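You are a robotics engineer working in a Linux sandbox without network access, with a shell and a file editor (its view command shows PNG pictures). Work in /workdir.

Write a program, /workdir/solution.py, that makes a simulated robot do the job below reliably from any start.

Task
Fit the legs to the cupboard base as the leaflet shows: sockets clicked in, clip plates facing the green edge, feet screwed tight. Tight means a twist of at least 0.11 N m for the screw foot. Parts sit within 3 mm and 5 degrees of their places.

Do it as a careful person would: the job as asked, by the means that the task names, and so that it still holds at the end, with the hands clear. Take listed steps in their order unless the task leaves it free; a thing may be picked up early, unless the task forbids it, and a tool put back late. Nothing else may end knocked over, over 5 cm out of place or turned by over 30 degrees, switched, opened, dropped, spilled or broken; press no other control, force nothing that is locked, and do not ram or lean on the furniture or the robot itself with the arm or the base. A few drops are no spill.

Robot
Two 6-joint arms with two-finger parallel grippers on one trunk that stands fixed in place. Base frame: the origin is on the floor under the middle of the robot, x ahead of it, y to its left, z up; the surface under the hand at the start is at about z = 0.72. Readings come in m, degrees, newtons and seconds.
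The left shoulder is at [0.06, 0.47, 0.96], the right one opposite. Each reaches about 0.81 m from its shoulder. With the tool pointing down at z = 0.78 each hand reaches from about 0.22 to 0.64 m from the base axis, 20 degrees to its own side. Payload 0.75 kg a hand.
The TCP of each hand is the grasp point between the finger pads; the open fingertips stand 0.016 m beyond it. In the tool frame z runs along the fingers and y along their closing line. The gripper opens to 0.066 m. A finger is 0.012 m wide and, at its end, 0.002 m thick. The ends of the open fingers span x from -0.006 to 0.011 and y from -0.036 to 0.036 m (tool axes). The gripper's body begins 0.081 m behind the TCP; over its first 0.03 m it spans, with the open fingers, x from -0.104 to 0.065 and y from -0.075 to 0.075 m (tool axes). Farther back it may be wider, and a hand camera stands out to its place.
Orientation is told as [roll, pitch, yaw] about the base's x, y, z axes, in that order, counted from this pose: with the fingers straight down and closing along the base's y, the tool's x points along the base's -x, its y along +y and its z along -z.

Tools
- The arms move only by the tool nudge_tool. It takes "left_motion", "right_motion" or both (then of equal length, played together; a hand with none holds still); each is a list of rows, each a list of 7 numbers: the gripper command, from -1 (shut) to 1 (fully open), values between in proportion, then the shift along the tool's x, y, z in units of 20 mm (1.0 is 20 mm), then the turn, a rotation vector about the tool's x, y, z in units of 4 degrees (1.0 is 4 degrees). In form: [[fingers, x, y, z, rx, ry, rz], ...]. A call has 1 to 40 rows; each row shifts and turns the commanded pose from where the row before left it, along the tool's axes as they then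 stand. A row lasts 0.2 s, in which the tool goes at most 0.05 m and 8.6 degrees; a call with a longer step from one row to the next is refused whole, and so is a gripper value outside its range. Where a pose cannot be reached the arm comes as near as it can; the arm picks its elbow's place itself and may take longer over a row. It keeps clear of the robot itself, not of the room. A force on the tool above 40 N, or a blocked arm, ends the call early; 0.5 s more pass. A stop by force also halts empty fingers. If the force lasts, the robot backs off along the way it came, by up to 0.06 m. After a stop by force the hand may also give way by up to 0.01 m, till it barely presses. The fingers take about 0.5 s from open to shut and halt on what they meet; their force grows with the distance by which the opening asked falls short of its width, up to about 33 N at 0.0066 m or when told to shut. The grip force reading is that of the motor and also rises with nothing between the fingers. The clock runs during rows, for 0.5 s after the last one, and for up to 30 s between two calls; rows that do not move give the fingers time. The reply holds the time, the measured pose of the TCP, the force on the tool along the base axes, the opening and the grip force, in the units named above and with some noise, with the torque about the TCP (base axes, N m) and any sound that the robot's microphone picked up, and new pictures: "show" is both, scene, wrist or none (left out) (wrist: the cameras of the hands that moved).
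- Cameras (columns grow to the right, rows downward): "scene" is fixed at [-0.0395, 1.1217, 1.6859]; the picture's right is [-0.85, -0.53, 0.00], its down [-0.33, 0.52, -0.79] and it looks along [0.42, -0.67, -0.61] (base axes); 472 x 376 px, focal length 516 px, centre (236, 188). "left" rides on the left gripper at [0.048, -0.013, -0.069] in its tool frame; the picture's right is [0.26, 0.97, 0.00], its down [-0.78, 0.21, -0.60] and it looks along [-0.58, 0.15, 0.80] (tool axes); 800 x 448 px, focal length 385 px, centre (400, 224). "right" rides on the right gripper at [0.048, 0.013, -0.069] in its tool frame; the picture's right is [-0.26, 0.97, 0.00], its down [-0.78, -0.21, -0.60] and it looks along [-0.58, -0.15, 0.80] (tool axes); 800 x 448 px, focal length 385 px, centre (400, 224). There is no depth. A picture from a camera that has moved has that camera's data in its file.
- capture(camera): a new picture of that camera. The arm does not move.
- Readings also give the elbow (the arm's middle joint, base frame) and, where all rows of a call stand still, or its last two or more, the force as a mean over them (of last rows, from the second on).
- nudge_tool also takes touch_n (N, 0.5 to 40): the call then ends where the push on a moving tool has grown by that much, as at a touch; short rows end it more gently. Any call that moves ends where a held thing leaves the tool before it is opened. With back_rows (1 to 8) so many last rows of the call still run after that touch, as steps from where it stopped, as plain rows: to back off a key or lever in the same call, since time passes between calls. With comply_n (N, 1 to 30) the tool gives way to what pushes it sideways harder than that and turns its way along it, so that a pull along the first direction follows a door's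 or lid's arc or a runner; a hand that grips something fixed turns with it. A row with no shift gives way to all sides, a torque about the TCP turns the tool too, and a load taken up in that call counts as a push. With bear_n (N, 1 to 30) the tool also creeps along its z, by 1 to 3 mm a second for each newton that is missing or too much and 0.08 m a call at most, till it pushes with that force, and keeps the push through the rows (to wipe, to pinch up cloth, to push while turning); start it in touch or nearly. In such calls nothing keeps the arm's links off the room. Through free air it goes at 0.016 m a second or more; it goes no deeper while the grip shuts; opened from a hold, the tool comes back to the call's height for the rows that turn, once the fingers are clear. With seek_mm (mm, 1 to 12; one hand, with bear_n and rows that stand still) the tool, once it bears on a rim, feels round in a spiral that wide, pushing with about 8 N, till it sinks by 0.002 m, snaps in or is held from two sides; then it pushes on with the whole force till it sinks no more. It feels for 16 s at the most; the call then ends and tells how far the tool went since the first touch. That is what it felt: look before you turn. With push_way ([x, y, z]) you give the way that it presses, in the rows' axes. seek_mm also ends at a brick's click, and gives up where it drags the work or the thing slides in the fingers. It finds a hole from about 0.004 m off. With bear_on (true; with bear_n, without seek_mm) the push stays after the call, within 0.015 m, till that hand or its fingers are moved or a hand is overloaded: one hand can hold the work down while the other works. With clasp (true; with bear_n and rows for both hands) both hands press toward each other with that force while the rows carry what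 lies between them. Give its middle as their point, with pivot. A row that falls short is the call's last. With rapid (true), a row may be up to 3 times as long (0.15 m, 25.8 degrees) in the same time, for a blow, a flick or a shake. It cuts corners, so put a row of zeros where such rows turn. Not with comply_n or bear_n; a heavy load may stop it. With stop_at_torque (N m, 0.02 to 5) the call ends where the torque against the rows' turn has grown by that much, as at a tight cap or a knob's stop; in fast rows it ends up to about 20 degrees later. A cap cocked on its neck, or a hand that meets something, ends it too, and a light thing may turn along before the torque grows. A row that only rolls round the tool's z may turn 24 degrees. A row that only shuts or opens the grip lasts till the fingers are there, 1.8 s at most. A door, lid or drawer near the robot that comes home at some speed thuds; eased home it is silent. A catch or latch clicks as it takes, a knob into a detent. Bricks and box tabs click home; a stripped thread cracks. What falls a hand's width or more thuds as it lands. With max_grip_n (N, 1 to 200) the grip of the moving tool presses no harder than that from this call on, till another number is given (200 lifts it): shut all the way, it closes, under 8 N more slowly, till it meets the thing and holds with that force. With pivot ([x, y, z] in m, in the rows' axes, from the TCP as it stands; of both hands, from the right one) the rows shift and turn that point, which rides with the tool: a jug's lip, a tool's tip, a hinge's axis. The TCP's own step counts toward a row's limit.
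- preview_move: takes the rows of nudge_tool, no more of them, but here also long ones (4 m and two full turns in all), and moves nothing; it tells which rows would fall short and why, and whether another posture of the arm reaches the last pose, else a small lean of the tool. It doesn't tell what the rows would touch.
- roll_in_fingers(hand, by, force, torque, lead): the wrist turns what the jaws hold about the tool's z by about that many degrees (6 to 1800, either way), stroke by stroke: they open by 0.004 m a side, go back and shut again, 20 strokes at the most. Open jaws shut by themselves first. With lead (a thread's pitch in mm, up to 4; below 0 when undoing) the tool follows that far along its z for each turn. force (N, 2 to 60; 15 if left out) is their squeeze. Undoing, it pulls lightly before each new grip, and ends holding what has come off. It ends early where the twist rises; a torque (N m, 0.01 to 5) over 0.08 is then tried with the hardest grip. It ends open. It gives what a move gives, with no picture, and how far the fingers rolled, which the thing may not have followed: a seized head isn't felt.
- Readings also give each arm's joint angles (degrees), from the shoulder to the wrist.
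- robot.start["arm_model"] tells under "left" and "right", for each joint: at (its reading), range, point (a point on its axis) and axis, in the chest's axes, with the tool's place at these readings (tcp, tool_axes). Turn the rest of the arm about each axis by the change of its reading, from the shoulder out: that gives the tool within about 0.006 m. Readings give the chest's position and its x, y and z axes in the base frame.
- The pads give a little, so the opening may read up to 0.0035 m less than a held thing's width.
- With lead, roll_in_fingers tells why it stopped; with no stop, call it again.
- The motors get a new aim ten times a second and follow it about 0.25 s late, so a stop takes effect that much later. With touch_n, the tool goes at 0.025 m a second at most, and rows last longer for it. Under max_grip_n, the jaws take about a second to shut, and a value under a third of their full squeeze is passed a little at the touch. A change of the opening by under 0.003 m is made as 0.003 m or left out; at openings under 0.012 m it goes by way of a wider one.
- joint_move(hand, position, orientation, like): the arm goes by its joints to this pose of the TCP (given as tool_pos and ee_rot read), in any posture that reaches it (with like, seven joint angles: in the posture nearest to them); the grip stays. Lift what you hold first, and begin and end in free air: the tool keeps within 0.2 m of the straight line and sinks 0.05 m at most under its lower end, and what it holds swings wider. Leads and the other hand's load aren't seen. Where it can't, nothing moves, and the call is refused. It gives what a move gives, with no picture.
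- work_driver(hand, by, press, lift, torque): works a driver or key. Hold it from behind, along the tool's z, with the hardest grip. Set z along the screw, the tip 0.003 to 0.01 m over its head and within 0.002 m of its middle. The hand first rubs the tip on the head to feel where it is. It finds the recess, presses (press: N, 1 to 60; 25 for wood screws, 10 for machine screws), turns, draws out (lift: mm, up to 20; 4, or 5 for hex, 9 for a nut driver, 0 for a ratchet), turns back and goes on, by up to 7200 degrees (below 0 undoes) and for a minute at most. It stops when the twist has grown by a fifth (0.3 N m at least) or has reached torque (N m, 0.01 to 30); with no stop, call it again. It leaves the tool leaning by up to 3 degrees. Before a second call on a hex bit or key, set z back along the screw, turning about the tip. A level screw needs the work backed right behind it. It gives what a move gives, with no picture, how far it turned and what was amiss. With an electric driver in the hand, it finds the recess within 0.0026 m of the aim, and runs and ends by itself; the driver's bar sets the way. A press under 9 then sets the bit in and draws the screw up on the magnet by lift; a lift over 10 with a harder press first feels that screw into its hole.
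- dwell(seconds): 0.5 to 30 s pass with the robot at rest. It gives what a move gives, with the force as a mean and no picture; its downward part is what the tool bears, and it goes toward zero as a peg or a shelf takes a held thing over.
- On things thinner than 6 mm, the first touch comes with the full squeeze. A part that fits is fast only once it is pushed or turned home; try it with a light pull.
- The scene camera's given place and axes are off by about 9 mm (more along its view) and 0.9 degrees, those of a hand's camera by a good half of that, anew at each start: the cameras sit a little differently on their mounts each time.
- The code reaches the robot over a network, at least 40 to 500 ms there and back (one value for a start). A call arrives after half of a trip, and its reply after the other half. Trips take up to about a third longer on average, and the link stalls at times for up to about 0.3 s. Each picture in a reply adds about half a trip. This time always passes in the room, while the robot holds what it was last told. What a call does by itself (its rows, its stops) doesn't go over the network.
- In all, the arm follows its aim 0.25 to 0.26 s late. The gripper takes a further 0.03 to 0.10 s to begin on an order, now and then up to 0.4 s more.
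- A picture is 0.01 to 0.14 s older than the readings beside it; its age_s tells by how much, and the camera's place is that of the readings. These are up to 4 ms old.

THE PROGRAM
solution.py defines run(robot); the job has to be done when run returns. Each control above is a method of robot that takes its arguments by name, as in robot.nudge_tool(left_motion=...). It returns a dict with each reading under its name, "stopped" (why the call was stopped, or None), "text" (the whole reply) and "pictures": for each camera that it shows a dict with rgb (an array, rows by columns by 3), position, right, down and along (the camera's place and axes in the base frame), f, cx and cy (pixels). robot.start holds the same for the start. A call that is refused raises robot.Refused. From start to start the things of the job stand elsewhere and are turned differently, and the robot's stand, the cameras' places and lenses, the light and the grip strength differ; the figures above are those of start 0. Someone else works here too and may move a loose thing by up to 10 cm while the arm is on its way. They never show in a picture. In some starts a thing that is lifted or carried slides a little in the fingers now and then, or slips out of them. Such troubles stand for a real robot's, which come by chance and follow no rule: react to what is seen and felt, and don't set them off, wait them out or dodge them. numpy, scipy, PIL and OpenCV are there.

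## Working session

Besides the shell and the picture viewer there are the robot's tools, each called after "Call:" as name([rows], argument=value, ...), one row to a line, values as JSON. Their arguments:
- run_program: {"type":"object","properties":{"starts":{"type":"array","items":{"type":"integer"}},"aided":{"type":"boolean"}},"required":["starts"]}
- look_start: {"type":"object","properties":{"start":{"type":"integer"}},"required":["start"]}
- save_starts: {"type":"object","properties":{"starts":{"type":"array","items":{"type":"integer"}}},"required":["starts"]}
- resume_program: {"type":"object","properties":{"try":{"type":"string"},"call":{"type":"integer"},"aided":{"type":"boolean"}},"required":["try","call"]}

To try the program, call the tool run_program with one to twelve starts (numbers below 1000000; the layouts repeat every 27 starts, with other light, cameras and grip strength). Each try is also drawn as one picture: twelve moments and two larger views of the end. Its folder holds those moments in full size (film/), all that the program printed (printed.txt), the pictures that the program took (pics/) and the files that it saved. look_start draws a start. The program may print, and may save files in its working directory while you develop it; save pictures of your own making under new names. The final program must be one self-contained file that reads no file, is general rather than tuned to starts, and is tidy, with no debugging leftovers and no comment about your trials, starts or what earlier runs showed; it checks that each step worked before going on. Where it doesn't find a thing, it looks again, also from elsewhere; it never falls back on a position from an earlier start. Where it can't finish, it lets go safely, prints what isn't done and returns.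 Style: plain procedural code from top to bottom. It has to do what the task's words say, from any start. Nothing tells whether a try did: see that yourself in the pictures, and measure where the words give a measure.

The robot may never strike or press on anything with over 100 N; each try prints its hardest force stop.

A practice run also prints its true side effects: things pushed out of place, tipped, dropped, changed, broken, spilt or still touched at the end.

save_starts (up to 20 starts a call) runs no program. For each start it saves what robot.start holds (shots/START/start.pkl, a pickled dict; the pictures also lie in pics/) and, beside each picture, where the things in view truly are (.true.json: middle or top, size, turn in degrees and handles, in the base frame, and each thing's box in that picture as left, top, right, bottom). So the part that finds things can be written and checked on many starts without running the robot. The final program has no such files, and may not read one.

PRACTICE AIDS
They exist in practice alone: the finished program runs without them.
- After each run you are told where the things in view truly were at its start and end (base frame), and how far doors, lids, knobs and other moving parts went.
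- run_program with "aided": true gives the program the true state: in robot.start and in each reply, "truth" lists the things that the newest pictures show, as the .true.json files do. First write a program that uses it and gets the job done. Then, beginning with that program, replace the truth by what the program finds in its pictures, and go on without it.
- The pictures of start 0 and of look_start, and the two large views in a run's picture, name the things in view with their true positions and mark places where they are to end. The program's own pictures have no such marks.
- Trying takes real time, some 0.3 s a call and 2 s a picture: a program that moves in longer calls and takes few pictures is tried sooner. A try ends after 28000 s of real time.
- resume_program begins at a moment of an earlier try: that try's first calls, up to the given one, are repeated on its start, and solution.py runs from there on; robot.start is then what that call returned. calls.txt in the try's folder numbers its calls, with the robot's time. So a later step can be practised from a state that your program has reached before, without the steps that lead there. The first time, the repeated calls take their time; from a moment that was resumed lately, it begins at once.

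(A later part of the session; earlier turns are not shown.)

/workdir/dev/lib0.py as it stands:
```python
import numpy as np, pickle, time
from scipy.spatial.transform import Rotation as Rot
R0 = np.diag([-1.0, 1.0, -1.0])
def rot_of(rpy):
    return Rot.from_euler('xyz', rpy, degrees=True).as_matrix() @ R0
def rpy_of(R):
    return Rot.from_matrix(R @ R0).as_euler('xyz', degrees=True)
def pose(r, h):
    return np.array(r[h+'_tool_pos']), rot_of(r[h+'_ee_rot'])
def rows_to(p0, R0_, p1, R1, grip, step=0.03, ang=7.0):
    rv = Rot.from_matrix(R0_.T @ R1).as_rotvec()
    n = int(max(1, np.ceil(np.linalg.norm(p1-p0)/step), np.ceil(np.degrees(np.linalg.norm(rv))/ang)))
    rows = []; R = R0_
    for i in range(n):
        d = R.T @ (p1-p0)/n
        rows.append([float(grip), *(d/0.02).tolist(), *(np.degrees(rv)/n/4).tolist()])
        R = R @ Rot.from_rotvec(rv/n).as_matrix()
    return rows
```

View /workdir/pics/m1.png

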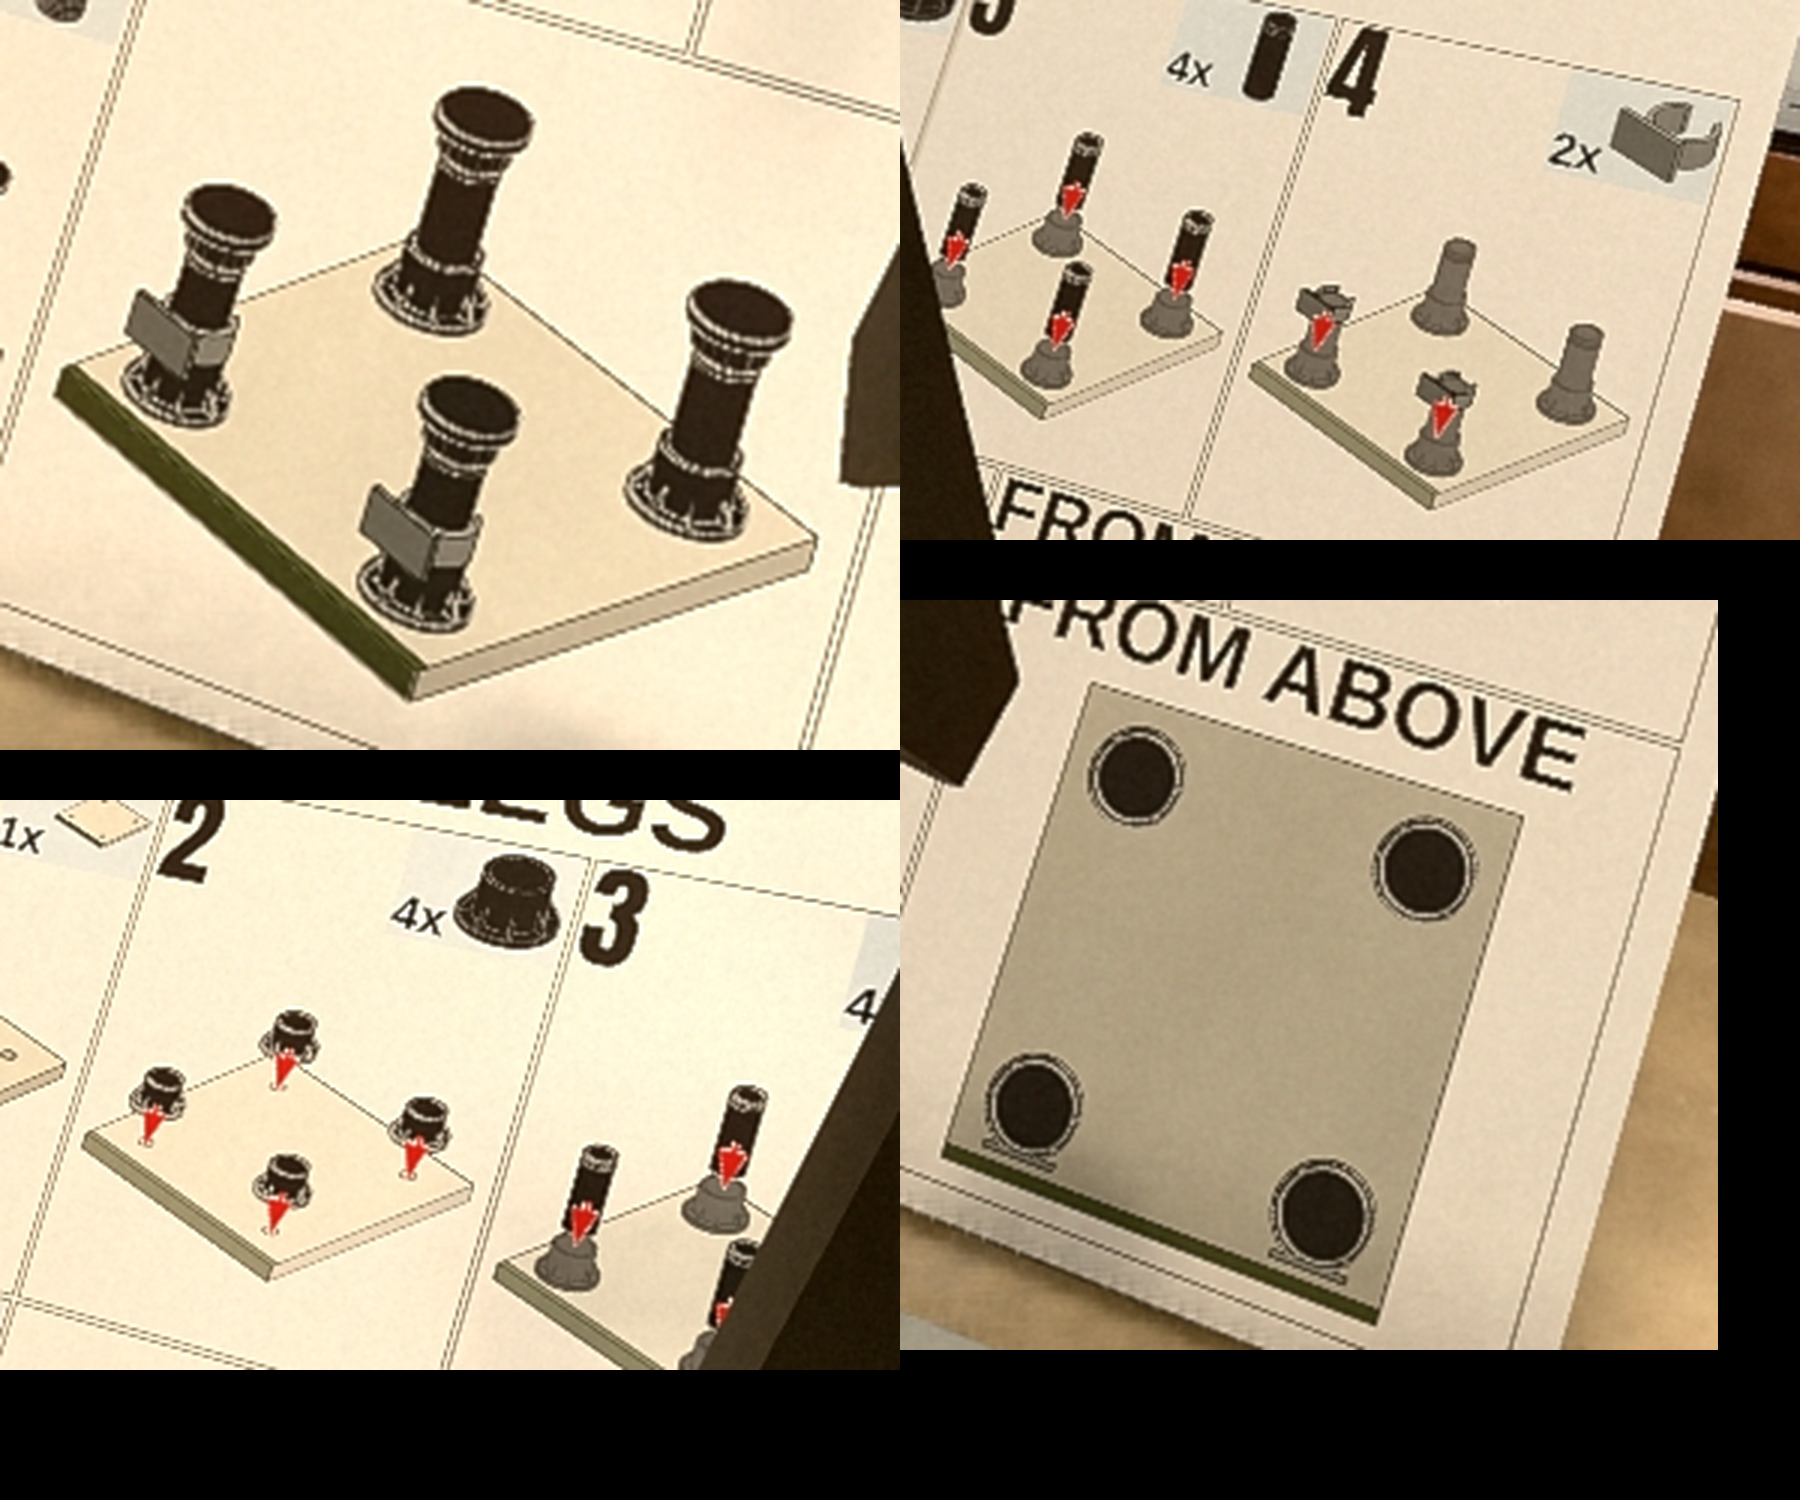

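```bash
cd /workdir; cat >> dev/lib0.py <<'EOF'
SH = {'left': np.array([0.06, 0.47, 0.96]), 'right': np.array([0.06, -0.47, 0.96])}
def aim(az, tilt, roll=0):
    """tool z leaning by tilt toward azimuth az, closing line level"""
    return Rot.from_euler('z', az, degrees=True).as_matrix() @ Rot.from_euler('y', -tilt, degrees=True).as_matrix() @ R0 @ Rot.from_euler('z', roll, degrees=True).as_matrix()
def az_to(h, p):
    return np.degrees(np.arctan2(p[1]-SH[h][1], p[0]-SH[h][0]))
class Arm:
    def __init__(s, robot):
        s.robot = robot; s.r = robot.start; s.log = []
        s.cmd = {h: pose(s.r, h) for h in SH}; s.g = {h: 1.0 for h in SH}
    def keep(s, tag=None):
        d = dict(s.r); d['cmd'] = {h: (s.cmd[h][0].copy(), s.cmd[h][1].copy()) for h in SH}; d['tag'] = tag
        s.log.append(d)
    def save(s):
        pickle.dump(s.log, open('log.pkl', 'wb'))
    def go(s, h, p, R, g=None, show='wrist', still=2, tag=None, step=0.03, **kw):
        if g is not None: s.g[h] = g
        p = np.array(p, float)
        rows = rows_to(*s.cmd[h], p, R, s.g[h], step) + [[s.g[h],0,0,0,0,0,0]]*still
        t0 = time.time()
        s.r = s.robot.nudge_tool(**{h+'_motion': rows}, show=show, **kw)
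        s.cmd[h] = (p, R)
        pm, Rm = pose(s.r, h)
        print(len(s.log), tag, h, p.round(4), 'err mm', ((pm-p)*1000).round(1), 'deg', np.degrees(Rot.from_matrix(Rm @ R.T).as_rotvec()).round(1), s.r['stopped'], 'F', s.r[h+'_wrist_force'], 'q', s.r[h+'_joint angles'], 'w', s.r[h+'_grip_width'], 't', s.r['t'], 'real %.1f' % (time.time()-t0))
        s.keep(tag)
        return s.r
EOF
cat dev/lib0.py > solution.py; cat >> solution.py <<'EOF'
def run(robot):
    a = Arm(robot); a.keep()
    yb = 0.01
    def view(h, tgt, dist, tilt, az=None, g=1, tag=None, roll=0):
        tgt = np.array(tgt)
        if az is None: az = az_to(h, tgt)
        R = aim(az, tilt, roll)
        p = tgt - R @ np.array([-0.4,0,0.92]) * dist
        a.go(h, p, R, g, tag=tag)
    a.go('right', [0.30,-0.40,1.0], aim(0,0), show='none')
    view('left', [0.54,yb,0.756], 0.22, 10, tag='panel')
    view('left', [0.54,yb,0.756], 0.22, 30, tag='panel')
    view('left', [0.54,yb,0.756], 0.28, 20, az=-20, tag='panel')
    view('left', [0.54,yb,0.756], 0.28, 20, az=-70, tag='panel')
    view('left', [0.54,yb,0.756], 0.30, 0, az=-40, tag='panel')
    view('left', [0.54,yb,0.756], 0.30, -10, az=-40, tag='panel')
    view('left', [0.60,yb+0.25,0.77], 0.16, 0, tag='sock')
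    view('left', [0.565,yb+0.205,0.77], 0.10, 10, az=-50, tag='sock')
    view('left', [0.565,yb+0.205,0.77], 0.10, 40, az=-50, tag='sock')
    view('left', [0.472,0.342,0.81], 0.10, 0, tag='tube')
    view('left', [0.472,0.342,0.81], 0.08, 30, tag='tube')
    a.go('left', [0.35,0.35,0.95], aim(-20,10), tag='g1')
    for g in (0.6,0.2,-0.2,-0.6,-1):
        a.go('left', [0.35,0.35,0.95], aim(-20,10), g=g, tag='g', still=4)
    view('left', [0.291,0.158,0.74], 0.15, 0, tag='lying')
    a.go('left', [0.30,0.40,1.0], aim(0,0), show='none')
    view('right', [0.54,yb,0.756], 0.22, 10, tag='panel')
    view('right', [0.54,yb,0.756], 0.22, 30, tag='panel')
    view('right', [0.54,yb,0.756], 0.28, 20, az=20, tag='panel')
    view('right', [0.54,yb,0.756], 0.28, 20, az=70, tag='panel')
    view('right', [0.54,yb,0.756], 0.30, 0, az=40, tag='panel')
    view('right', [0.54,yb,0.756], 0.30, -10, az=40, tag='panel')
    view('right', [0.60,yb-0.25,0.77], 0.16, 0, tag='feet')
    view('right', [0.565,yb-0.29,0.77], 0.08, 45, az=40, tag='feet')
    view('right', [0.457,-0.174,0.76], 0.07, -20, tag='clip')
    view('right', [0.47,-0.263,0.76], 0.07, -20, tag='clip')
    view('right', [0.47,-0.263,0.76], 0.07, 30, tag='clip')
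    view('right', [0.47,-0.263,0.76], 0.07, 30, az=80, tag='clip')
    a.save()
EOF
```

```text
(no output)
```

Call:
run_program(starts=[1], aided=true)

```text
start 1: the program ran to its end; ended at 70 s after 32 calls; force stops 1, the hardest at 41 N; side effects: unit legs board is still touched; picture: runs/005_start1/film.png
truly, at the start (base frame, m): leg tube middle [0.441, 0.174, 0.78], turned 88.0 degrees; leg tube middle [0.472, 0.342, 0.78], turned -153.0 degrees; leg tube middle [0.291, 0.158, 0.736], turned -92.0 degrees; leg tube middle [0.417, 0.3, 0.78], turned -90.0 degrees; plinth clip middle [0.457, -0.174, 0.751], turned -105.0 degrees; plinth clip middle [0.47, -0.263, 0.751], turned 17.0 degrees; leg socket middle [0.65, 0.215, 0.761], turned -90.0 degrees; leg socket middle [0.65, 0.3, 0.761], turned -90.0 degrees; leg socket middle [0.565, 0.215, 0.761], turned -90.0 degrees; leg socket middle [0.565, 0.3, 0.761], turned -90.0 degrees; screw foot middle [0.65, -0.195, 0.763], turned -90.0 degrees; screw foot middle [0.65, -0.28, 0.763], turned -90.0 degrees; screw foot middle [0.565, -0.195, 0.763], turned -90.0 degrees; cupboard base panel middle [0.54, 0.01, 0.747], turned -90.0 degrees; leg kit board middle [0.54, 0.01, 0.742], turned -90.0 degrees
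truly, at the end (base frame, m): leg tube middle [0.441, 0.174, 0.78], turned 88.0 degrees; leg tube middle [0.416, 0.358, 0.754], turned -104.0 degrees; leg tube middle [0.291, 0.158, 0.736], turned -92.0 degrees; plinth clip middle [0.446, -0.149, 0.751], turned -100.0 degrees; plinth clip middle [0.452, -0.216, 0.762], turned 36.0 degrees; leg socket middle [0.65, 0.215, 0.761], turned -90.0 degrees; leg socket middle [0.65, 0.3, 0.761], turned -90.0 degrees; leg socket middle [0.565, 0.215, 0.761], turned -90.0 degrees; leg socket middle [0.566, 0.3, 0.761], turned -91.0 degrees; screw foot middle [0.65, -0.195, 0.763], turned -90.0 degrees; screw foot middle [0.65, -0.28, 0.763], turned -90.0 degrees; screw foot middle [0.565, -0.195, 0.763], turned -90.0 degrees; screw foot middle [0.565, -0.28, 0.763], turned -90.0 degrees; leg kit board middle [0.54, 0.01, 0.742], turned -90.0 degrees; cupboard base panel middle [0.54, 0.01, 0.747], turned -90.0 degrees; blue t-shirt middle [0.745, -0.497, 0.752], its own corners (two of the hem, then the upper outer ends) [[0.75, -0.576, 0.721], [0.741, -0.504, 0.721], [0.844, -0.448, 0.721], [0.669, -0.552, 0.721]], the middle of its top edge [0.768, -0.413, 0.725], 20% lying open
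2.7
20 None left [0.3 0.4 1. ] err mm [  5.9  17.2 -48.3] deg [-4.   3.3 -1.1] None F [1.1, -0.9, -3.8] q [8.6, -14.3, 0.0, 126.8, 4.7, 70.4, 5.8] w 0.066 t 43.5 real 2.5
21 panel right [ 0.4539 -0.0761  0.94  ] err mm [ 0.2 -1.7  5.9] deg [ 0.5 -0.2 -0.5] None F [-6.5, -6.9, -1.6] q [44.8, 35.1, 0.0, 60.5, 0.1, 74.0, 0.2] w 0.066 t 47.2 real 3.9
22 panel right [ 0.4146 -0.1154  0.8873] err mm [-0.8  0.1 -7.3] deg [-0.5  1.2 -0.3] None F [5.1, 5.1, -1.8] q [45.0, 19.5, 0.0, 104.6, 0.5, 27.2, -0.1] w 0.066 t 48.8 real 2.3
23 panel right [ 0.3583 -0.0561  0.9598] err mm [-0.3 -0.1  4.4] deg [ 0.4 -0.4  0. ] None F [-3.9, -7.4, -1.8] q [59.1, 20.6, 0.0, 82.6, -14.3, 61.3, 44.4] w 0.066 t 50.7 real 2.3
24 panel right [ 0.4739 -0.1717  0.9598] err mm [-2.6  0.6  3.8] deg [ 0.7 -0.5 -0.2] None F [-5.9, -3.1, -1.5] q [31.0, 20.2, 0.0, 83.4, 14.6, 60.7, -44.3] w 0.066 t 53.3 real 3.1
25 panel right [ 0.4481 -0.0671  1.032 ] err mm [  3.2 -13.3  -3.6] deg [ 2.7 -1.6  3.9] None F [-5.3, -6.9, -3.5] q [44.6, 48.4, 0.0, 19.5, 0.9, 109.2, 0.9] w 0.066 t 55.2 real 2.3
26 panel right [ 0.4862 -0.0352  1.0486] err mm [-34.7 -45.1 -19.4] deg [ 9.3 -9.1  3.7] None F [-4.8, -4.6, -1.6] q [44.6, 49.2, 0.0, 17.7, 0.8, 110.2, 1.0] w 0.066 t 56.0 real 1.3
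27 feet right [ 0.5411 -0.2651  0.9172] err mm [ -2.  -13.7 -45.6] deg [ 9.4 -8.2  3.7] None F [1.5, 1.3, 0.5] q [19.2, 30.6, 0.0, 83.2, 7.8, 55.8, -11.4] w 0.066 t 59.2 real 3.1
28 feet right [ 0.5078 -0.328   0.7994] err mm [ 28.7   8.3 -44.5] deg [  9.5 -10.5   4.1] None F [1.8, -0.5, 7.5] q [5.0, 43.2, 0.0, 116.2, 129.4, 44.4, -161.5] w 0.066 t 61.8 real 4.5
29 clip right [ 0.4536 -0.1766  0.8301] err mm [  8.2  -7.4 -39.9] deg [ 9.4 -8.8  3.4] None F [-6.9, -4.5, 1.8] q [34.9, 45.1, 0.0, 73.0, 1.3, 69.4, -6.1] w 0.066 t 64.9 real 9.6
30 clip right [ 0.4662 -0.2649  0.8301] err mm [  8.2  -5.2 -67. ] deg [ 8.7 -7.1  3.3] None F [7.0, 4.1, -3.9] q [24.4, 44.0, 0.0, 81.7, 3.5, 64.4, -8.3] w 0.066 t 66.8 real 3.0
31 clip right [ 0.4196 -0.2884  0.8018] err mm [ 38.4  13.9 -43.6] deg [3.3 0.9 6. ] None F [6.8, 7.2, 5.2] q [22.5, 29.3, 0.0, 121.9, 98.6, 8.3, -106.0] w 0.0655 t 69.1 real 6.1
32 clip right [ 0.4602 -0.3186  0.8018] err mm [ -1.7  36.4 -42.8] deg [  3.2   3.8 -35.6] stopped in row 4 (right hand): the force on the tool passed its limit at 41 N (the readings are from after the stop); the commanded pose is now the measured one F [-1.5, -1.6, 3.9] q [17.5, 30.1, 0.0, 120.1, 79.6, 17.5, -100.6] w 0.0658 t 70.4 real 5.2
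```

```bash
cd /workdir; cut -c1-330 runs/005_start1/printed.txt | head -24; ls runs/005_start1; python3 -c "
import pickle
L=pickle.load(open('runs/005_start1/log.pkl','rb'))
for i in (5,6,25,26): print(i,L[i]['text'])
"
cat > dev/mont.py <<'EOF'
import pickle,sys,numpy as np
from PIL import Image, ImageDraw
L=pickle.load(open(sys.argv[1],'rb'))
idx=[int(i) for i in sys.argv[2:]]
ims=[]
for i in idx:
    for c,p in L[i]['pictures'].items():
        im=Image.fromarray(np.asarray(p['rgb']).astype('uint8'))
        if c!='scene': im=im.rotate(180)
        ImageDraw.Draw(im).text((5,5),f"{i} {c} {L[i].get('tag')}",fill=(255,0,255))
        ims.append(im)
W=Image.new('RGB',(1600,448*((len(ims)+1)//2)))
for i,im in enumerate(ims): W.paste(im,((i%2)*800,(i//2)*448))
W.save('/workdir/pics/m1.png')
EOF
python3 dev/mont.py runs/005_start1/log.pkl 2 3 4 5 6 7 8 9
```

```text
1 None right [ 0.3 -0.4  1. ] err mm [-0.3  1.1 -1. ] deg [0.5 0.2 0.1] None F [4.8, 0.6, -0.2] q [16.1, -19.3, 0.0, 121.5, 0.6, 77.8, 15.8] w 0.066 t 3.6 real 2.6
2 panel left [0.4521 0.0943 0.94  ] err mm [-0.1  1.4  1.6] deg [ 0.1 -0.1  0.2] None F [-0.3, 1.2, 1.9] q [43.7, 32.3, 0.0, 65.9, -0.1, 71.8, 0.0] w 0.066 t 6.2 real 2.7
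3 panel left [0.4119 0.1328 0.8873] err mm [ -1.2   1.5 -10.1] deg [1.1 1.2 0.1] None F [5.4, -5.3, -1.5] q [43.8, 17.5, 0.0, 108.3, 0.0, 25.9, 0.0] w 0.066 t 8.0 real 2.1
4 panel left [0.3583 0.0761 0.9598] err mm [-0.1  3.   0.2] deg [ 0.2 -0.1 -0. ] None F [-4.3, 6.5, -1.2] q [57.6, 17.5, 0.0, 88.0, -14.2, 59.2, 43.1] w 0.066 t 9.8 real 1.9
5 panel left [0.4739 0.1917 0.9598] err mm [-4.2 -0.7  1.8] deg [-0.2 -0.1  0.1] None F [-6.3, 3.2, -1.5] q [29.1, 18.4, 0.0, 86.4, 15.0, 60.5, -46.6] w 0.066 t 12.7 real 2.6
6 panel left [0.4481 0.0871 1.032 ] err mm [ 1.1  3.7 -6.1] deg [-0.1  0.3 -0.9] None F [-3.6, 4.9, -2.5] q [44.2, 50.6, 0.0, 15.6, 0.3, 114.0, 3.3] w 0.066 t 14.6 real 1.9
7 panel left [0.4862 0.0552 1.0486] err mm [-36.7  34.9 -18.3] deg [-7.  -7.8 -0.8] None F [0.0, -0.3, 0.5] q [44.2, 51.6, 0.0, 12.5, 0.3, 115.3, 3.4] w 0.066 t 15.4 real 1.1
8 sock left [0.5404 0.2832 0.9172] err mm [-17.1  16.6 -43.7] deg [-6.9 -7.  -0.7] None F [4.5, -0.9, 0.8] q [18.4, 27.5, 0.0, 87.8, 5.3, 56.1, -6.3] w 0.066 t 18.4 real 2.5
9 sock left [0.5294 0.2574 0.8537] err mm [ -5.7   9.  -28.4] deg [-7.2 -8.1 -0.3] None F [1.6, -0.1, 2.3] q [20.3, 29.8, 0.0, 96.7, 15.2, 35.6, -41.2] w 0.066 t 20.4 real 1.8
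10 sock left [0.5073 0.2838 0.8148] err mm [  5.8  -4.1 -20.8] deg [-9.7 -8.3  1. ] None F [2.4, -4.1, 14.9] q [11.4, 33.1, 0.0, 118.7, 119.0, 33.8, -148.8] w 0.066 t 22.5 real 4.7
11 tube left [0.4338 0.3539 0.902 ] err mm [-17.8  14.7 -69. ] deg [-6.9 -6.2 -0.8] None F [-0.5, 0.1, -4.5] q [13.0, 13.4, 0.0, 120.5, 8.5, 38.9, -11.3] w 0.066 t 25.1 real 6.7
12 tube left [0.4104 0.3611 0.8577] err mm [  0.6   5.5 -47.3] deg [-3.9  3.  -1.3] None F [3.7, -1.3, -2.0] q [12.7, 11.3, 0.0, 137.6, 64.7, 7.6, -67.5] w 0.066 t 27.0 real 2.2
13 g1 left [0.35 0.35 0.95] err mm [  2.4  17.  -48.2] deg [-3.5  3.5 -1. ] None F [0.8, 0.2, -4.6] q [16.1, -5.1, 0.0, 128.4, 6.9, 49.3, -8.8] w 0.066 t 29.1 real 2.2
14 g left [0.35 0.35 0.95] err mm [  3.   17.  -47.5] deg [-3.6  3.4 -1.1] None F [-0.1, 0.4, -4.3] q [16.1, -5.1, 0.0, 128.3, 6.9, 49.3, -8.8] w 0.053 t 31.0 real 2.0
15 g left [0.35 0.35 0.95] err mm [  2.6  15.9 -46.9] deg [-3.9  3.5 -1.1] None F [-0.6, -1.1, -4.0] q [16.1, -5.1, 0.0, 128.3, 7.2, 49.5, -9.0] w 0.04 t 32.9 real 2.1
16 g left [0.35 0.35 0.95] err mm [  2.9  16.8 -46.5] deg [-3.6  3.4 -1.1] None F [0.1, 0.2, -3.7] q [16.1, -5.2, 0.0, 128.2, 6.7, 49.6, -8.7] w 0.026 t 34.7 real 2.0
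17 g left [0.35 0.35 0.95] err mm [  3.1  16.2 -46. ] deg [-3.8  3.4 -1.2] None F [0.1, -1.0, -2.6] q [16.1, -5.2, 0.0, 128.1, 7.1, 49.6, -8.9] w 0.013 t 36.6 real 2.1
18 g left [0.35 0.35 0.95] err mm [  3.4  16.5 -45.7] deg [-3.5  3.3 -1.1] None F [1.8, 0.4, -2.8] q [16.2, -5.2, 0.0, 128.1, 6.6, 49.7, -8.5] w 0.0 t 38.4 real 2.0
19 lying left [0.2553 0.2062 0.878 ] err mm [  1.   14.5 -26.7] deg [-3.5  2.3 -0.8] None F [-3.1, 4.2, 0.5] q [49.3, 6.1, 0.0, 126.2, 5.5, 46.8, -8.7] w 0.066 t 40.9 real 2.7
20 None left [0.3 0.4 1. ] err mm [  5.9  17.2 -48.3] deg [-4.   3.3 -1.1] None F [1.1, -0.9, -3.8] q [8.6, -14.3, 0.0, 126.8, 4.7, 70.4, 5.8] w 0.066 t 43.5 real 2.5
21 panel right [ 0.4539 -0.0761  0.94  ] err mm [ 0.2 -1.7  5.9] deg [ 0.5 -0.2 -0.5] None F [-6.5, -6.9, -1.6] q [44.8, 35.1, 0.0, 60.5, 0.1, 74.0, 0.2] w 0.066 t 47.2 real 3.9
22 panel right [ 0.4146 -0.1154  0.8873] err mm [-0.8  0.1 -7.3] deg [-0.5  1.2 -0.3] None F [5.1, 5.1, -1.8] q [45.0, 19.5, 0.0, 104.6, 0.5, 27.2, -0.1] w 0.066 t 48.8 real 2.3
23 panel right [ 0.3583 -0.0561  0.9598] err mm [-0.3 -0.1  4.4] deg [ 0.4 -0.4  0. ] None F [-3.9, -7.4, -1.8] q [59.1, 20.6, 0.0, 82.6, -14.3, 61.3, 44.4] w 0.066 t 50.7 real 2.3
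24 panel right [ 0.4739 -0.1717  0.9598] err mm [-2.6  0.6  3.8] deg [ 0.7 -0.5 -0.2] None F [-5.9, -3.1, -1.5] q [31.0, 20.2, 0.0, 83.4, 14.6, 60.7, -44.3] w 0.066 t 53.3 real 3.1
calls.txt
film
film.png
log.pkl
pics
printed.txt
solution.py
5 t: 12.7
left_tool_pos: [0.4697, 0.191, 0.9616]
left_ee_rot: [0.0, -20.2, -69.9]
left_wrist_force: [-6.3, 3.2, -1.5]
left_mean force: [-6.5, 3.36, -1.71]
left_moment: [-0.04, -0.16, 0.08]
left_grip_width: 0.066
left_grip_force: 0.0
left_joint angles: [29.1, 18.4, 0.0, 86.4, 15.0, 60.5, -46.6]
left_elbow: [0.192, 0.3959, 1.2262]
right_tool_pos: [0.2984, -0.3997, 0.9991]
right_ee_rot: [0.7, 0.2, 0.0]
right_wrist_force: [3.0, 1.1, 0.9]
right_mean force: [3.33, 1.2, 1.0]
right_moment: [-0.1, 0.08, 0.0]
right_grip_width: 0.066
right_grip_force: 0.0
right_joint angles: [15.8, -19.6, 0.0, 121.9, 0.8, 77.8, 15.5]
right_elbow: [0.0169, -0.4821, 1.263]
left joints allow a turn about the tool's z of: [120.0, -220.0]
chest position: [-0.0, -0.0001, 0.9599]
chest axes: [[1.0, 0.0, 0.0], [0.0, 1.0, 0.0], [0.0, 0.0, 1.0]]
6 t: 14.6
left_tool_pos: [0.4492, 0.0908, 1.0259]
left_ee_rot: [-0.3, 0.2, -40.9]
left_wrist_force: [-3.6, 4.9, -2.5]
left_moment: [-0.09, -0.07, -0.03]
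left_grip_width: 0.066
left_grip_force: 0.1
left_joint angles: [44.2, 50.6, 0.0, 15.6, 0.3, 114.0, 3.3]
left_elbow: [0.253, 0.2819, 1.1049]
left hand out of reach, approached as far as the arm can: row 6 (row 6: the arm is stretched; short by 0.003 m and 1.0 degrees)
right_tool_pos: [0.2982, -0.3998, 0.999]
right_ee_rot: [0.8, 0.2, 0.0]
right_wrist_force: [4.0, 1.6, 0.9]
right_moment: [-0.06, 0.09, 0.04]
right_grip_width: 0.066
right_grip_force: 0.1
right_joint angles: [15.8, -19.6, 0.0, 121.9, 0.8, 77.8, 15.5]
right_elbow: [0.0169, -0.4821, 1.263]
left joints allow a turn about the tool's z of: [170.0, -170.0]
chest position: [-0.0, -0.0001, 0.9599]
chest axes: [[1.0, 0.0, 0.0], [0.0, 1.0, 0.0], [0.0, 0.0, 1.0]]
25 t: 55.2
left_tool_pos: [0.3071, 0.4174, 0.9537]
left_ee_rot: [-4.0, 2.9, -1.1]
left_wrist_force: [2.7, 0.0, -1.8]
left_moment: [-0.03, -0.11, -0.02]
left_grip_width: 0.066
left_grip_force: 0.1
left_joint angles: [8.6, -14.5, 0.0, 126.6, 4.6, 70.4, 6.0]
left_elbow: [0.0429, 0.473, 1.2651]
right_tool_pos: [0.4513, -0.0804, 1.0284]
right_ee_rot: [0.9, -3.0, 43.9]
right_wrist_force: [-5.3, -6.9, -3.5]
right_moment: [0.13, -0.09, 0.05]
right_grip_width: 0.066
right_grip_force: 0.1
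right_joint angles: [44.6, 48.4, 0.0, 19.5, 0.9, 109.2, 0.9]
right_elbow: [0.2482, -0.2849, 1.1149]
right hand out of reach, approached as far as the arm can: row 6 (row 6: the arm is stretched; short by 0.016 m and 4.0 degrees)
right joints allow a turn about the tool's z of: [170.0, -170.0]
chest position: [-0.0, -0.0001, 0.9599]
chest axes: [[1.0, 0.0, 0.0], [0.0, 1.0, 0.0], [0.0, 0.0, 1.0]]
26 t: 56.0
left_tool_pos: [0.3072, 0.4174, 0.9538]
left_ee_rot: [-4.0, 2.9, -1.1]
left_wrist_force: [2.7, 0.0, -1.9]
left_moment: [-0.01, -0.05, 0.03]
left_grip_width: 0.066
left_grip_force: 0.1
left_joint angles: [8.6, -14.5, 0.0, 126.5, 4.6, 70.4, 6.0]
left_elbow: [0.0429, 0.473, 1.2651]
right_tool_pos: [0.4515, -0.0803, 1.0292]
right_ee_rot: [0.8, -3.0, 43.8]
right_wrist_force: [-4.8, -4.6, -1.6]
right_moment: [0.16, -0.11, 0.02]
right_grip_width: 0.066
right_grip_force: 0.1
right_joint angles: [44.6, 49.2, 0.0, 17.7, 0.8, 110.2, 1.0]
right_elbow: [0.2501, -0.2831, 1.1113]
right hand out of reach, approached as far as the arm can: row 1 (row 1: the arm is stretched; short by 0.025 m and 5.0 degrees)
right joints allow a turn about the tool's z of: [170.0, -170.0]
chest position: [-0.0, -0.0001, 0.9599]
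chest axes: [[1.0, 0.0, 0.0], [0.0, 1.0, 0.0], [0.0, 0.0, 1.0]]
```

View /workdir/pics/m1.png

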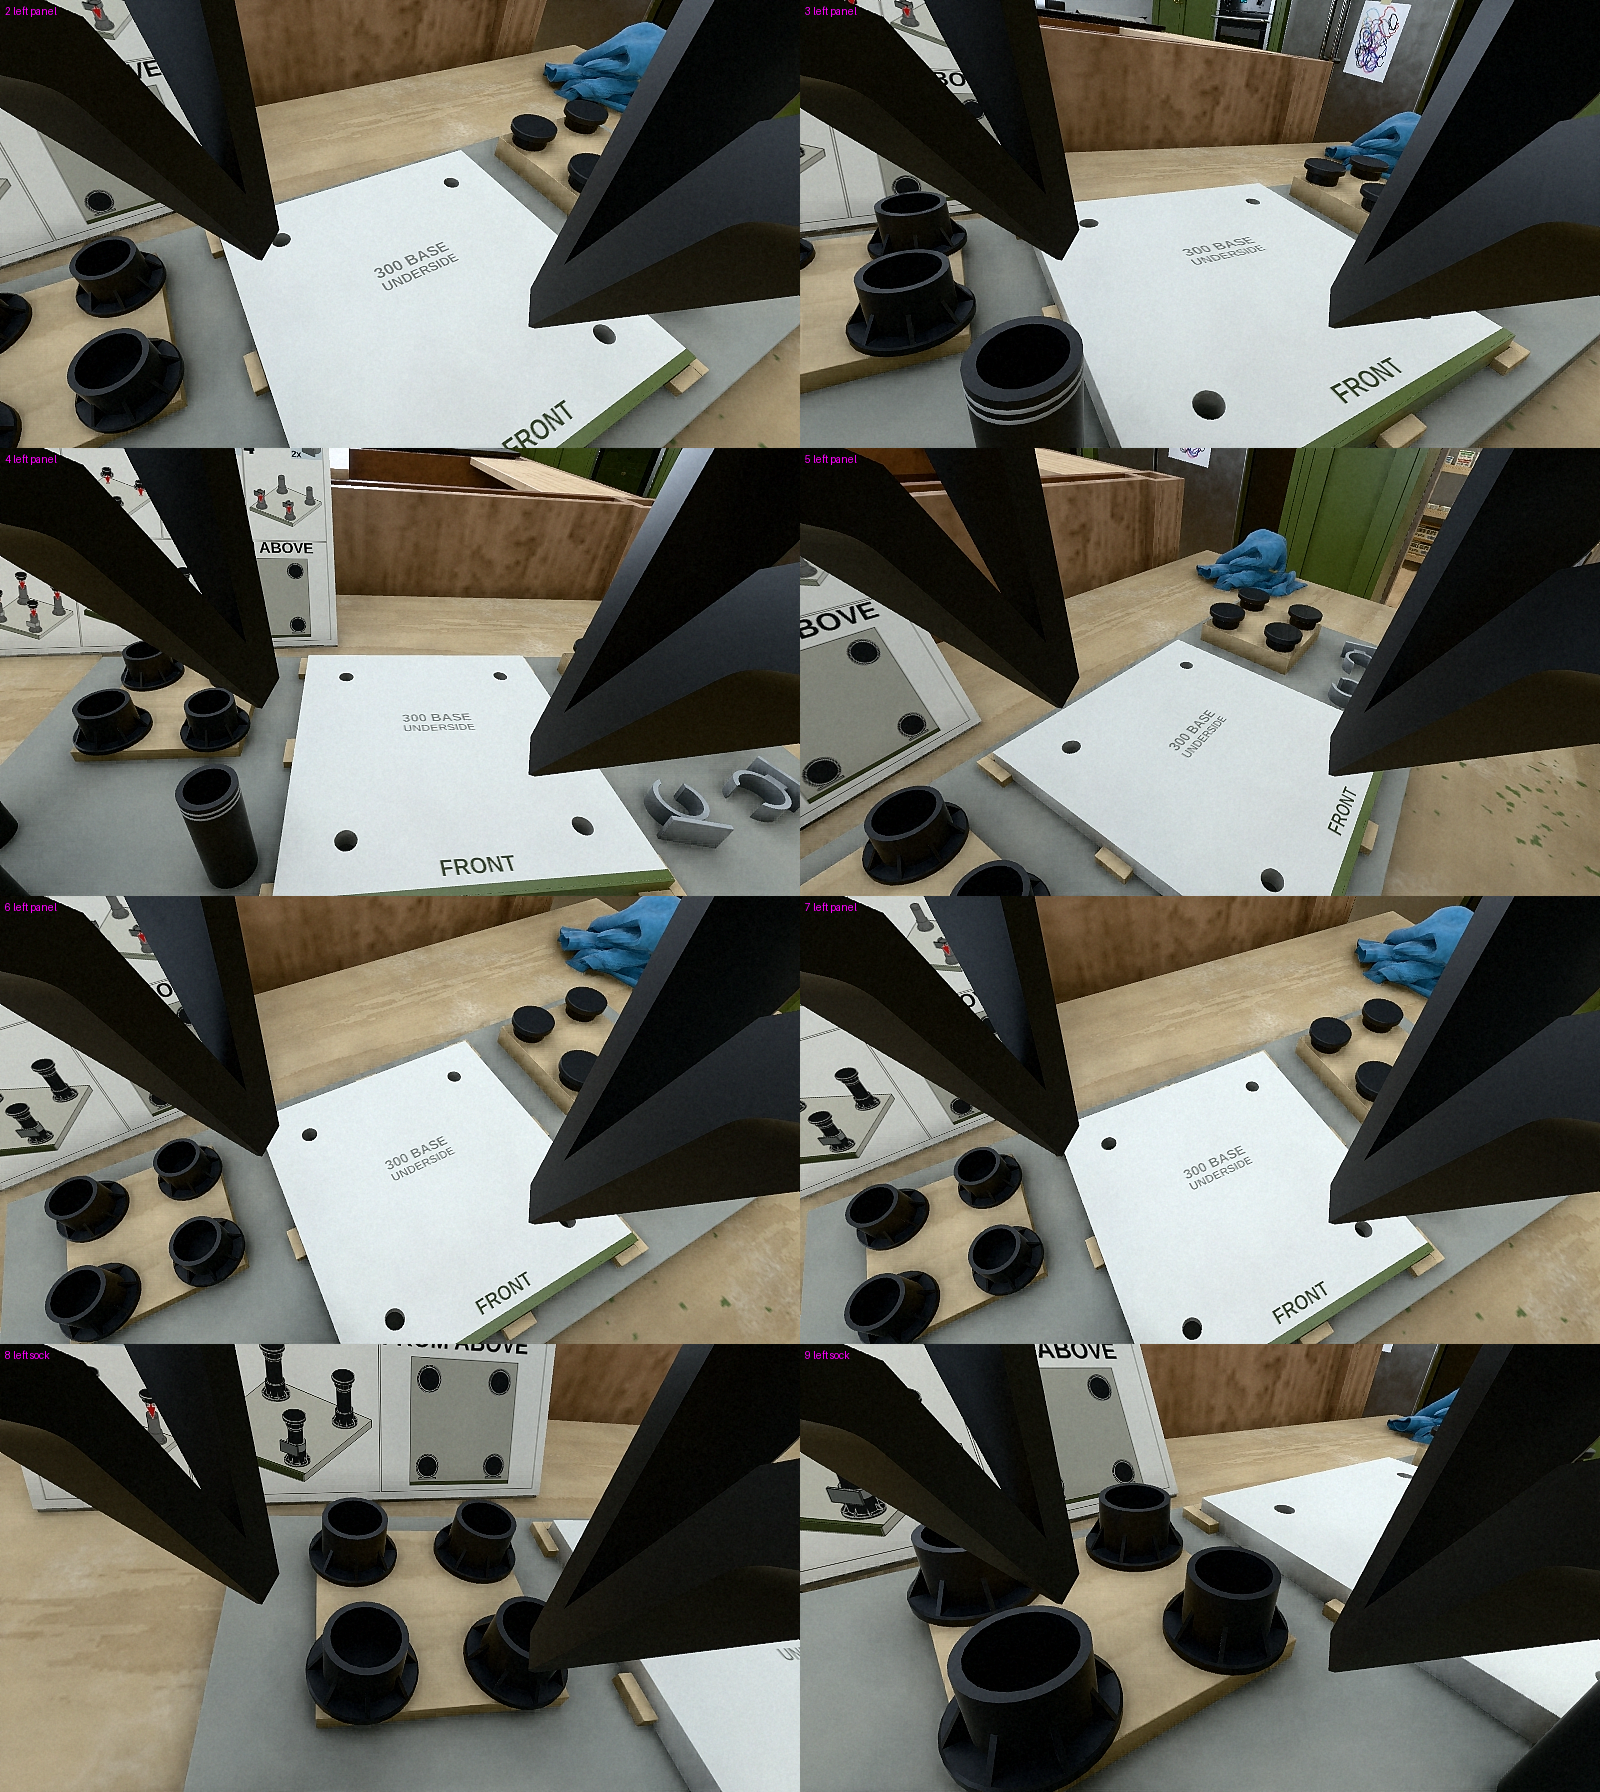

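```bash
cd /workdir; python3 dev/mont.py runs/005_start1/log.pkl 10 11 16 18 19 28 29 30
```

```text
(no output)
```

View /workdir/pics/m1.png

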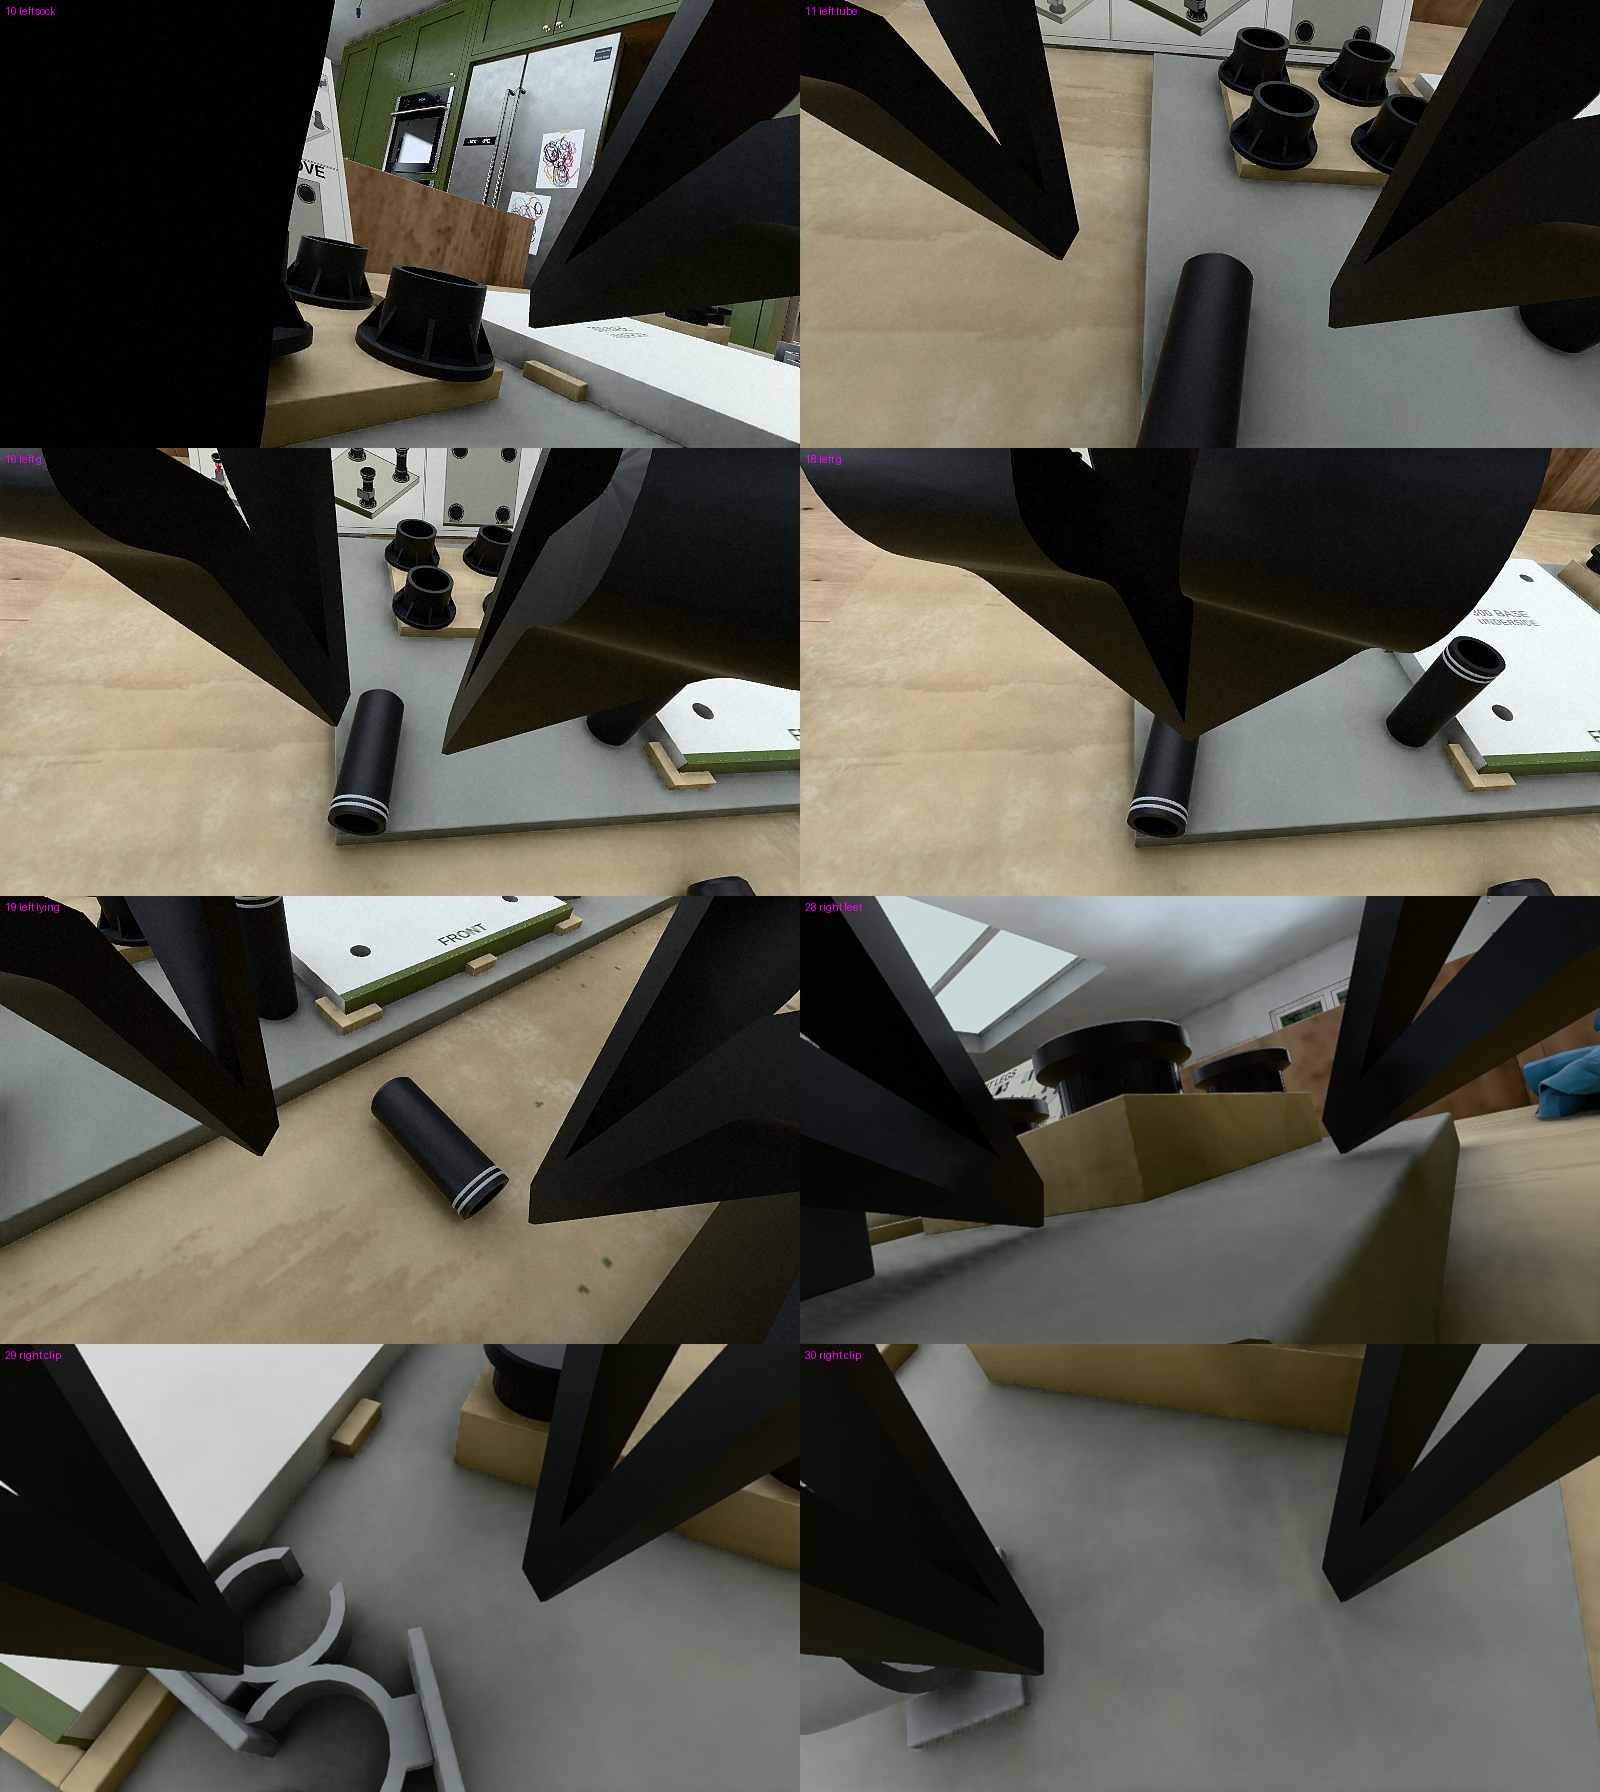

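```bash
cd /workdir; cat > dev/geo0.py <<'EOF'
import numpy as np, cv2, pickle, sys
from scipy.spatial.transform import Rotation as Rot
from scipy.optimize import least_squares
from scipy.ndimage import map_coordinates
sys.path.insert(0,'/workdir/dev')
from lib0 import *
def cam_of(p):
    R=np.array([p['right'],p['down'],p['along']],float).T
    u,_,v=np.linalg.svd(R); R=u@v
    return R,np.array(p['position'],float)
F=384.7
def proj(R,t,P):
    q=(np.asarray(P)-t)@R
    return np.stack([399.5+F*q[...,0]/q[...,2],223.5+F*q[...,1]/q[...,2]],-1)
def back(R,t,uv,z):
    uv=np.atleast_2d(uv)
    d=np.c_[(uv[:,0]-399.5)/F,(uv[:,1]-223.5)/F,np.ones(len(uv))]@R.T
    return t+d*((z-t[2])/d[:,2])[:,None]
def holes(rgb):
    g=cv2.cvtColor(rgb,cv2.COLOR_RGB2GRAY)
    m=(rgb.min(2)>165).astype('uint8')
    cs,hi=cv2.findContours(m,cv2.RETR_CCOMP,cv2.CHAIN_APPROX_NONE)
    out=[]
    for c,h in zip(cs,hi[0]):
        if h[3]>=0 and len(c)>20:
            e=cv2.fitEllipse(c); a=cv2.contourArea(c)
            if a>0.9*np.pi*e[1][0]*e[1][1]/4 and cv2.contourArea(cs[h[3]])>20000 and g[int(e[0][1]),int(e[0][0])]<110: out.append(e)
    return out
EOF
cat > dev/t1.py <<'EOF'
from geo0 import *
L=pickle.load(open('/workdir/runs/005_start1/log.pkl','rb'))
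for i in [2,3,4,5,6,7,21,22,23,24,25,26]:
    (h,p),=L[i]['pictures'].items()
    R,t=cam_of(p)
    hs=holes(np.asarray(p['rgb']))
    print(i,h,[back(R,t,e[0],0.756)[0,:2].round(3).tolist() for e in hs])
    pm,Rm=pose(L[i],h)
    print('   cam in tool',(Rm.T@(t-pm)).round(4),Rot.from_matrix(Rm.T@R).as_rotvec(degrees=True).round(2),p['age_s'])
EOF
cd dev; python3 t1.py; cd ..; python3 dev/mont.py runs/005_start1/log.pkl 21 22 23 24 25 27
```

```text
2 left [[0.65, -0.086], [0.451, -0.084]]
   cam in tool [ 0.0481 -0.0126 -0.0695] [-31.03 -24.02  72.53] 0.105
3 left [[0.655, -0.099], [0.447, 0.09]]
   cam in tool [ 0.0484 -0.0128 -0.0698] [-31.03 -24.01  72.46] 0.11
4 left [[0.654, -0.092], [0.649, 0.092], [0.451, -0.091], [0.448, 0.091]]
   cam in tool [ 0.0484 -0.0126 -0.0697] [-31.05 -24.03  72.51] 0.106
5 left [[0.648, -0.078], [0.647, 0.099], [0.451, 0.098]]
   cam in tool [ 0.0482 -0.0131 -0.0695] [-31.07 -24.01  72.47] 0.096
6 left [[0.658, -0.085], [0.653, 0.097], [0.454, 0.092]]
   cam in tool [ 0.0485 -0.0126 -0.0698] [-31.12 -24.02  72.5 ] 0.089
7 left [[0.654, -0.082], [0.65, 0.098], [0.452, 0.093]]
   cam in tool [ 0.0483 -0.0126 -0.0694] [-31.11 -24.03  72.53] 0.083
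21 right [[0.639, 0.096], [0.442, 0.095]]
   cam in tool [ 0.0478  0.0135 -0.0692] [-25.65 -33.34 100.89] 0.111
22 right [[0.633, 0.098]]
   cam in tool [ 0.0478  0.0136 -0.0693] [-25.62 -33.38 100.89] 0.097
23 right [[2.953, 0.872], [2.791, 1.604], [1.687, 1.064], [1.35, 0.797], [1.093, 0.321], [0.647, -0.084], [0.643, 0.097], [0.444, 0.097], [0.445, -0.082]]
   cam in tool [ 0.0482  0.0136 -0.0694] [-25.57 -33.37 100.92] 0.092
24 right [[2.265, 1.296], [1.973, 1.516], [1.405, 1.232], [1.244, 1.077], [1.174, 0.908], [0.634, 0.091], [0.636, -0.084]]
   cam in tool [ 0.0476  0.0135 -0.0695] [-25.67 -33.3  100.94] 0.089
25 right [[0.641, 0.091], [0.642, -0.088], [0.445, 0.093]]
   cam in tool [ 0.0479  0.0136 -0.0693] [-25.65 -33.32 100.92] 0.084
26 right [[0.64, 0.092], [0.641, -0.087], [0.444, 0.093]]
   cam in tool [ 0.048   0.0134 -0.0692] [-25.63 -33.28 100.89] 0.112
```

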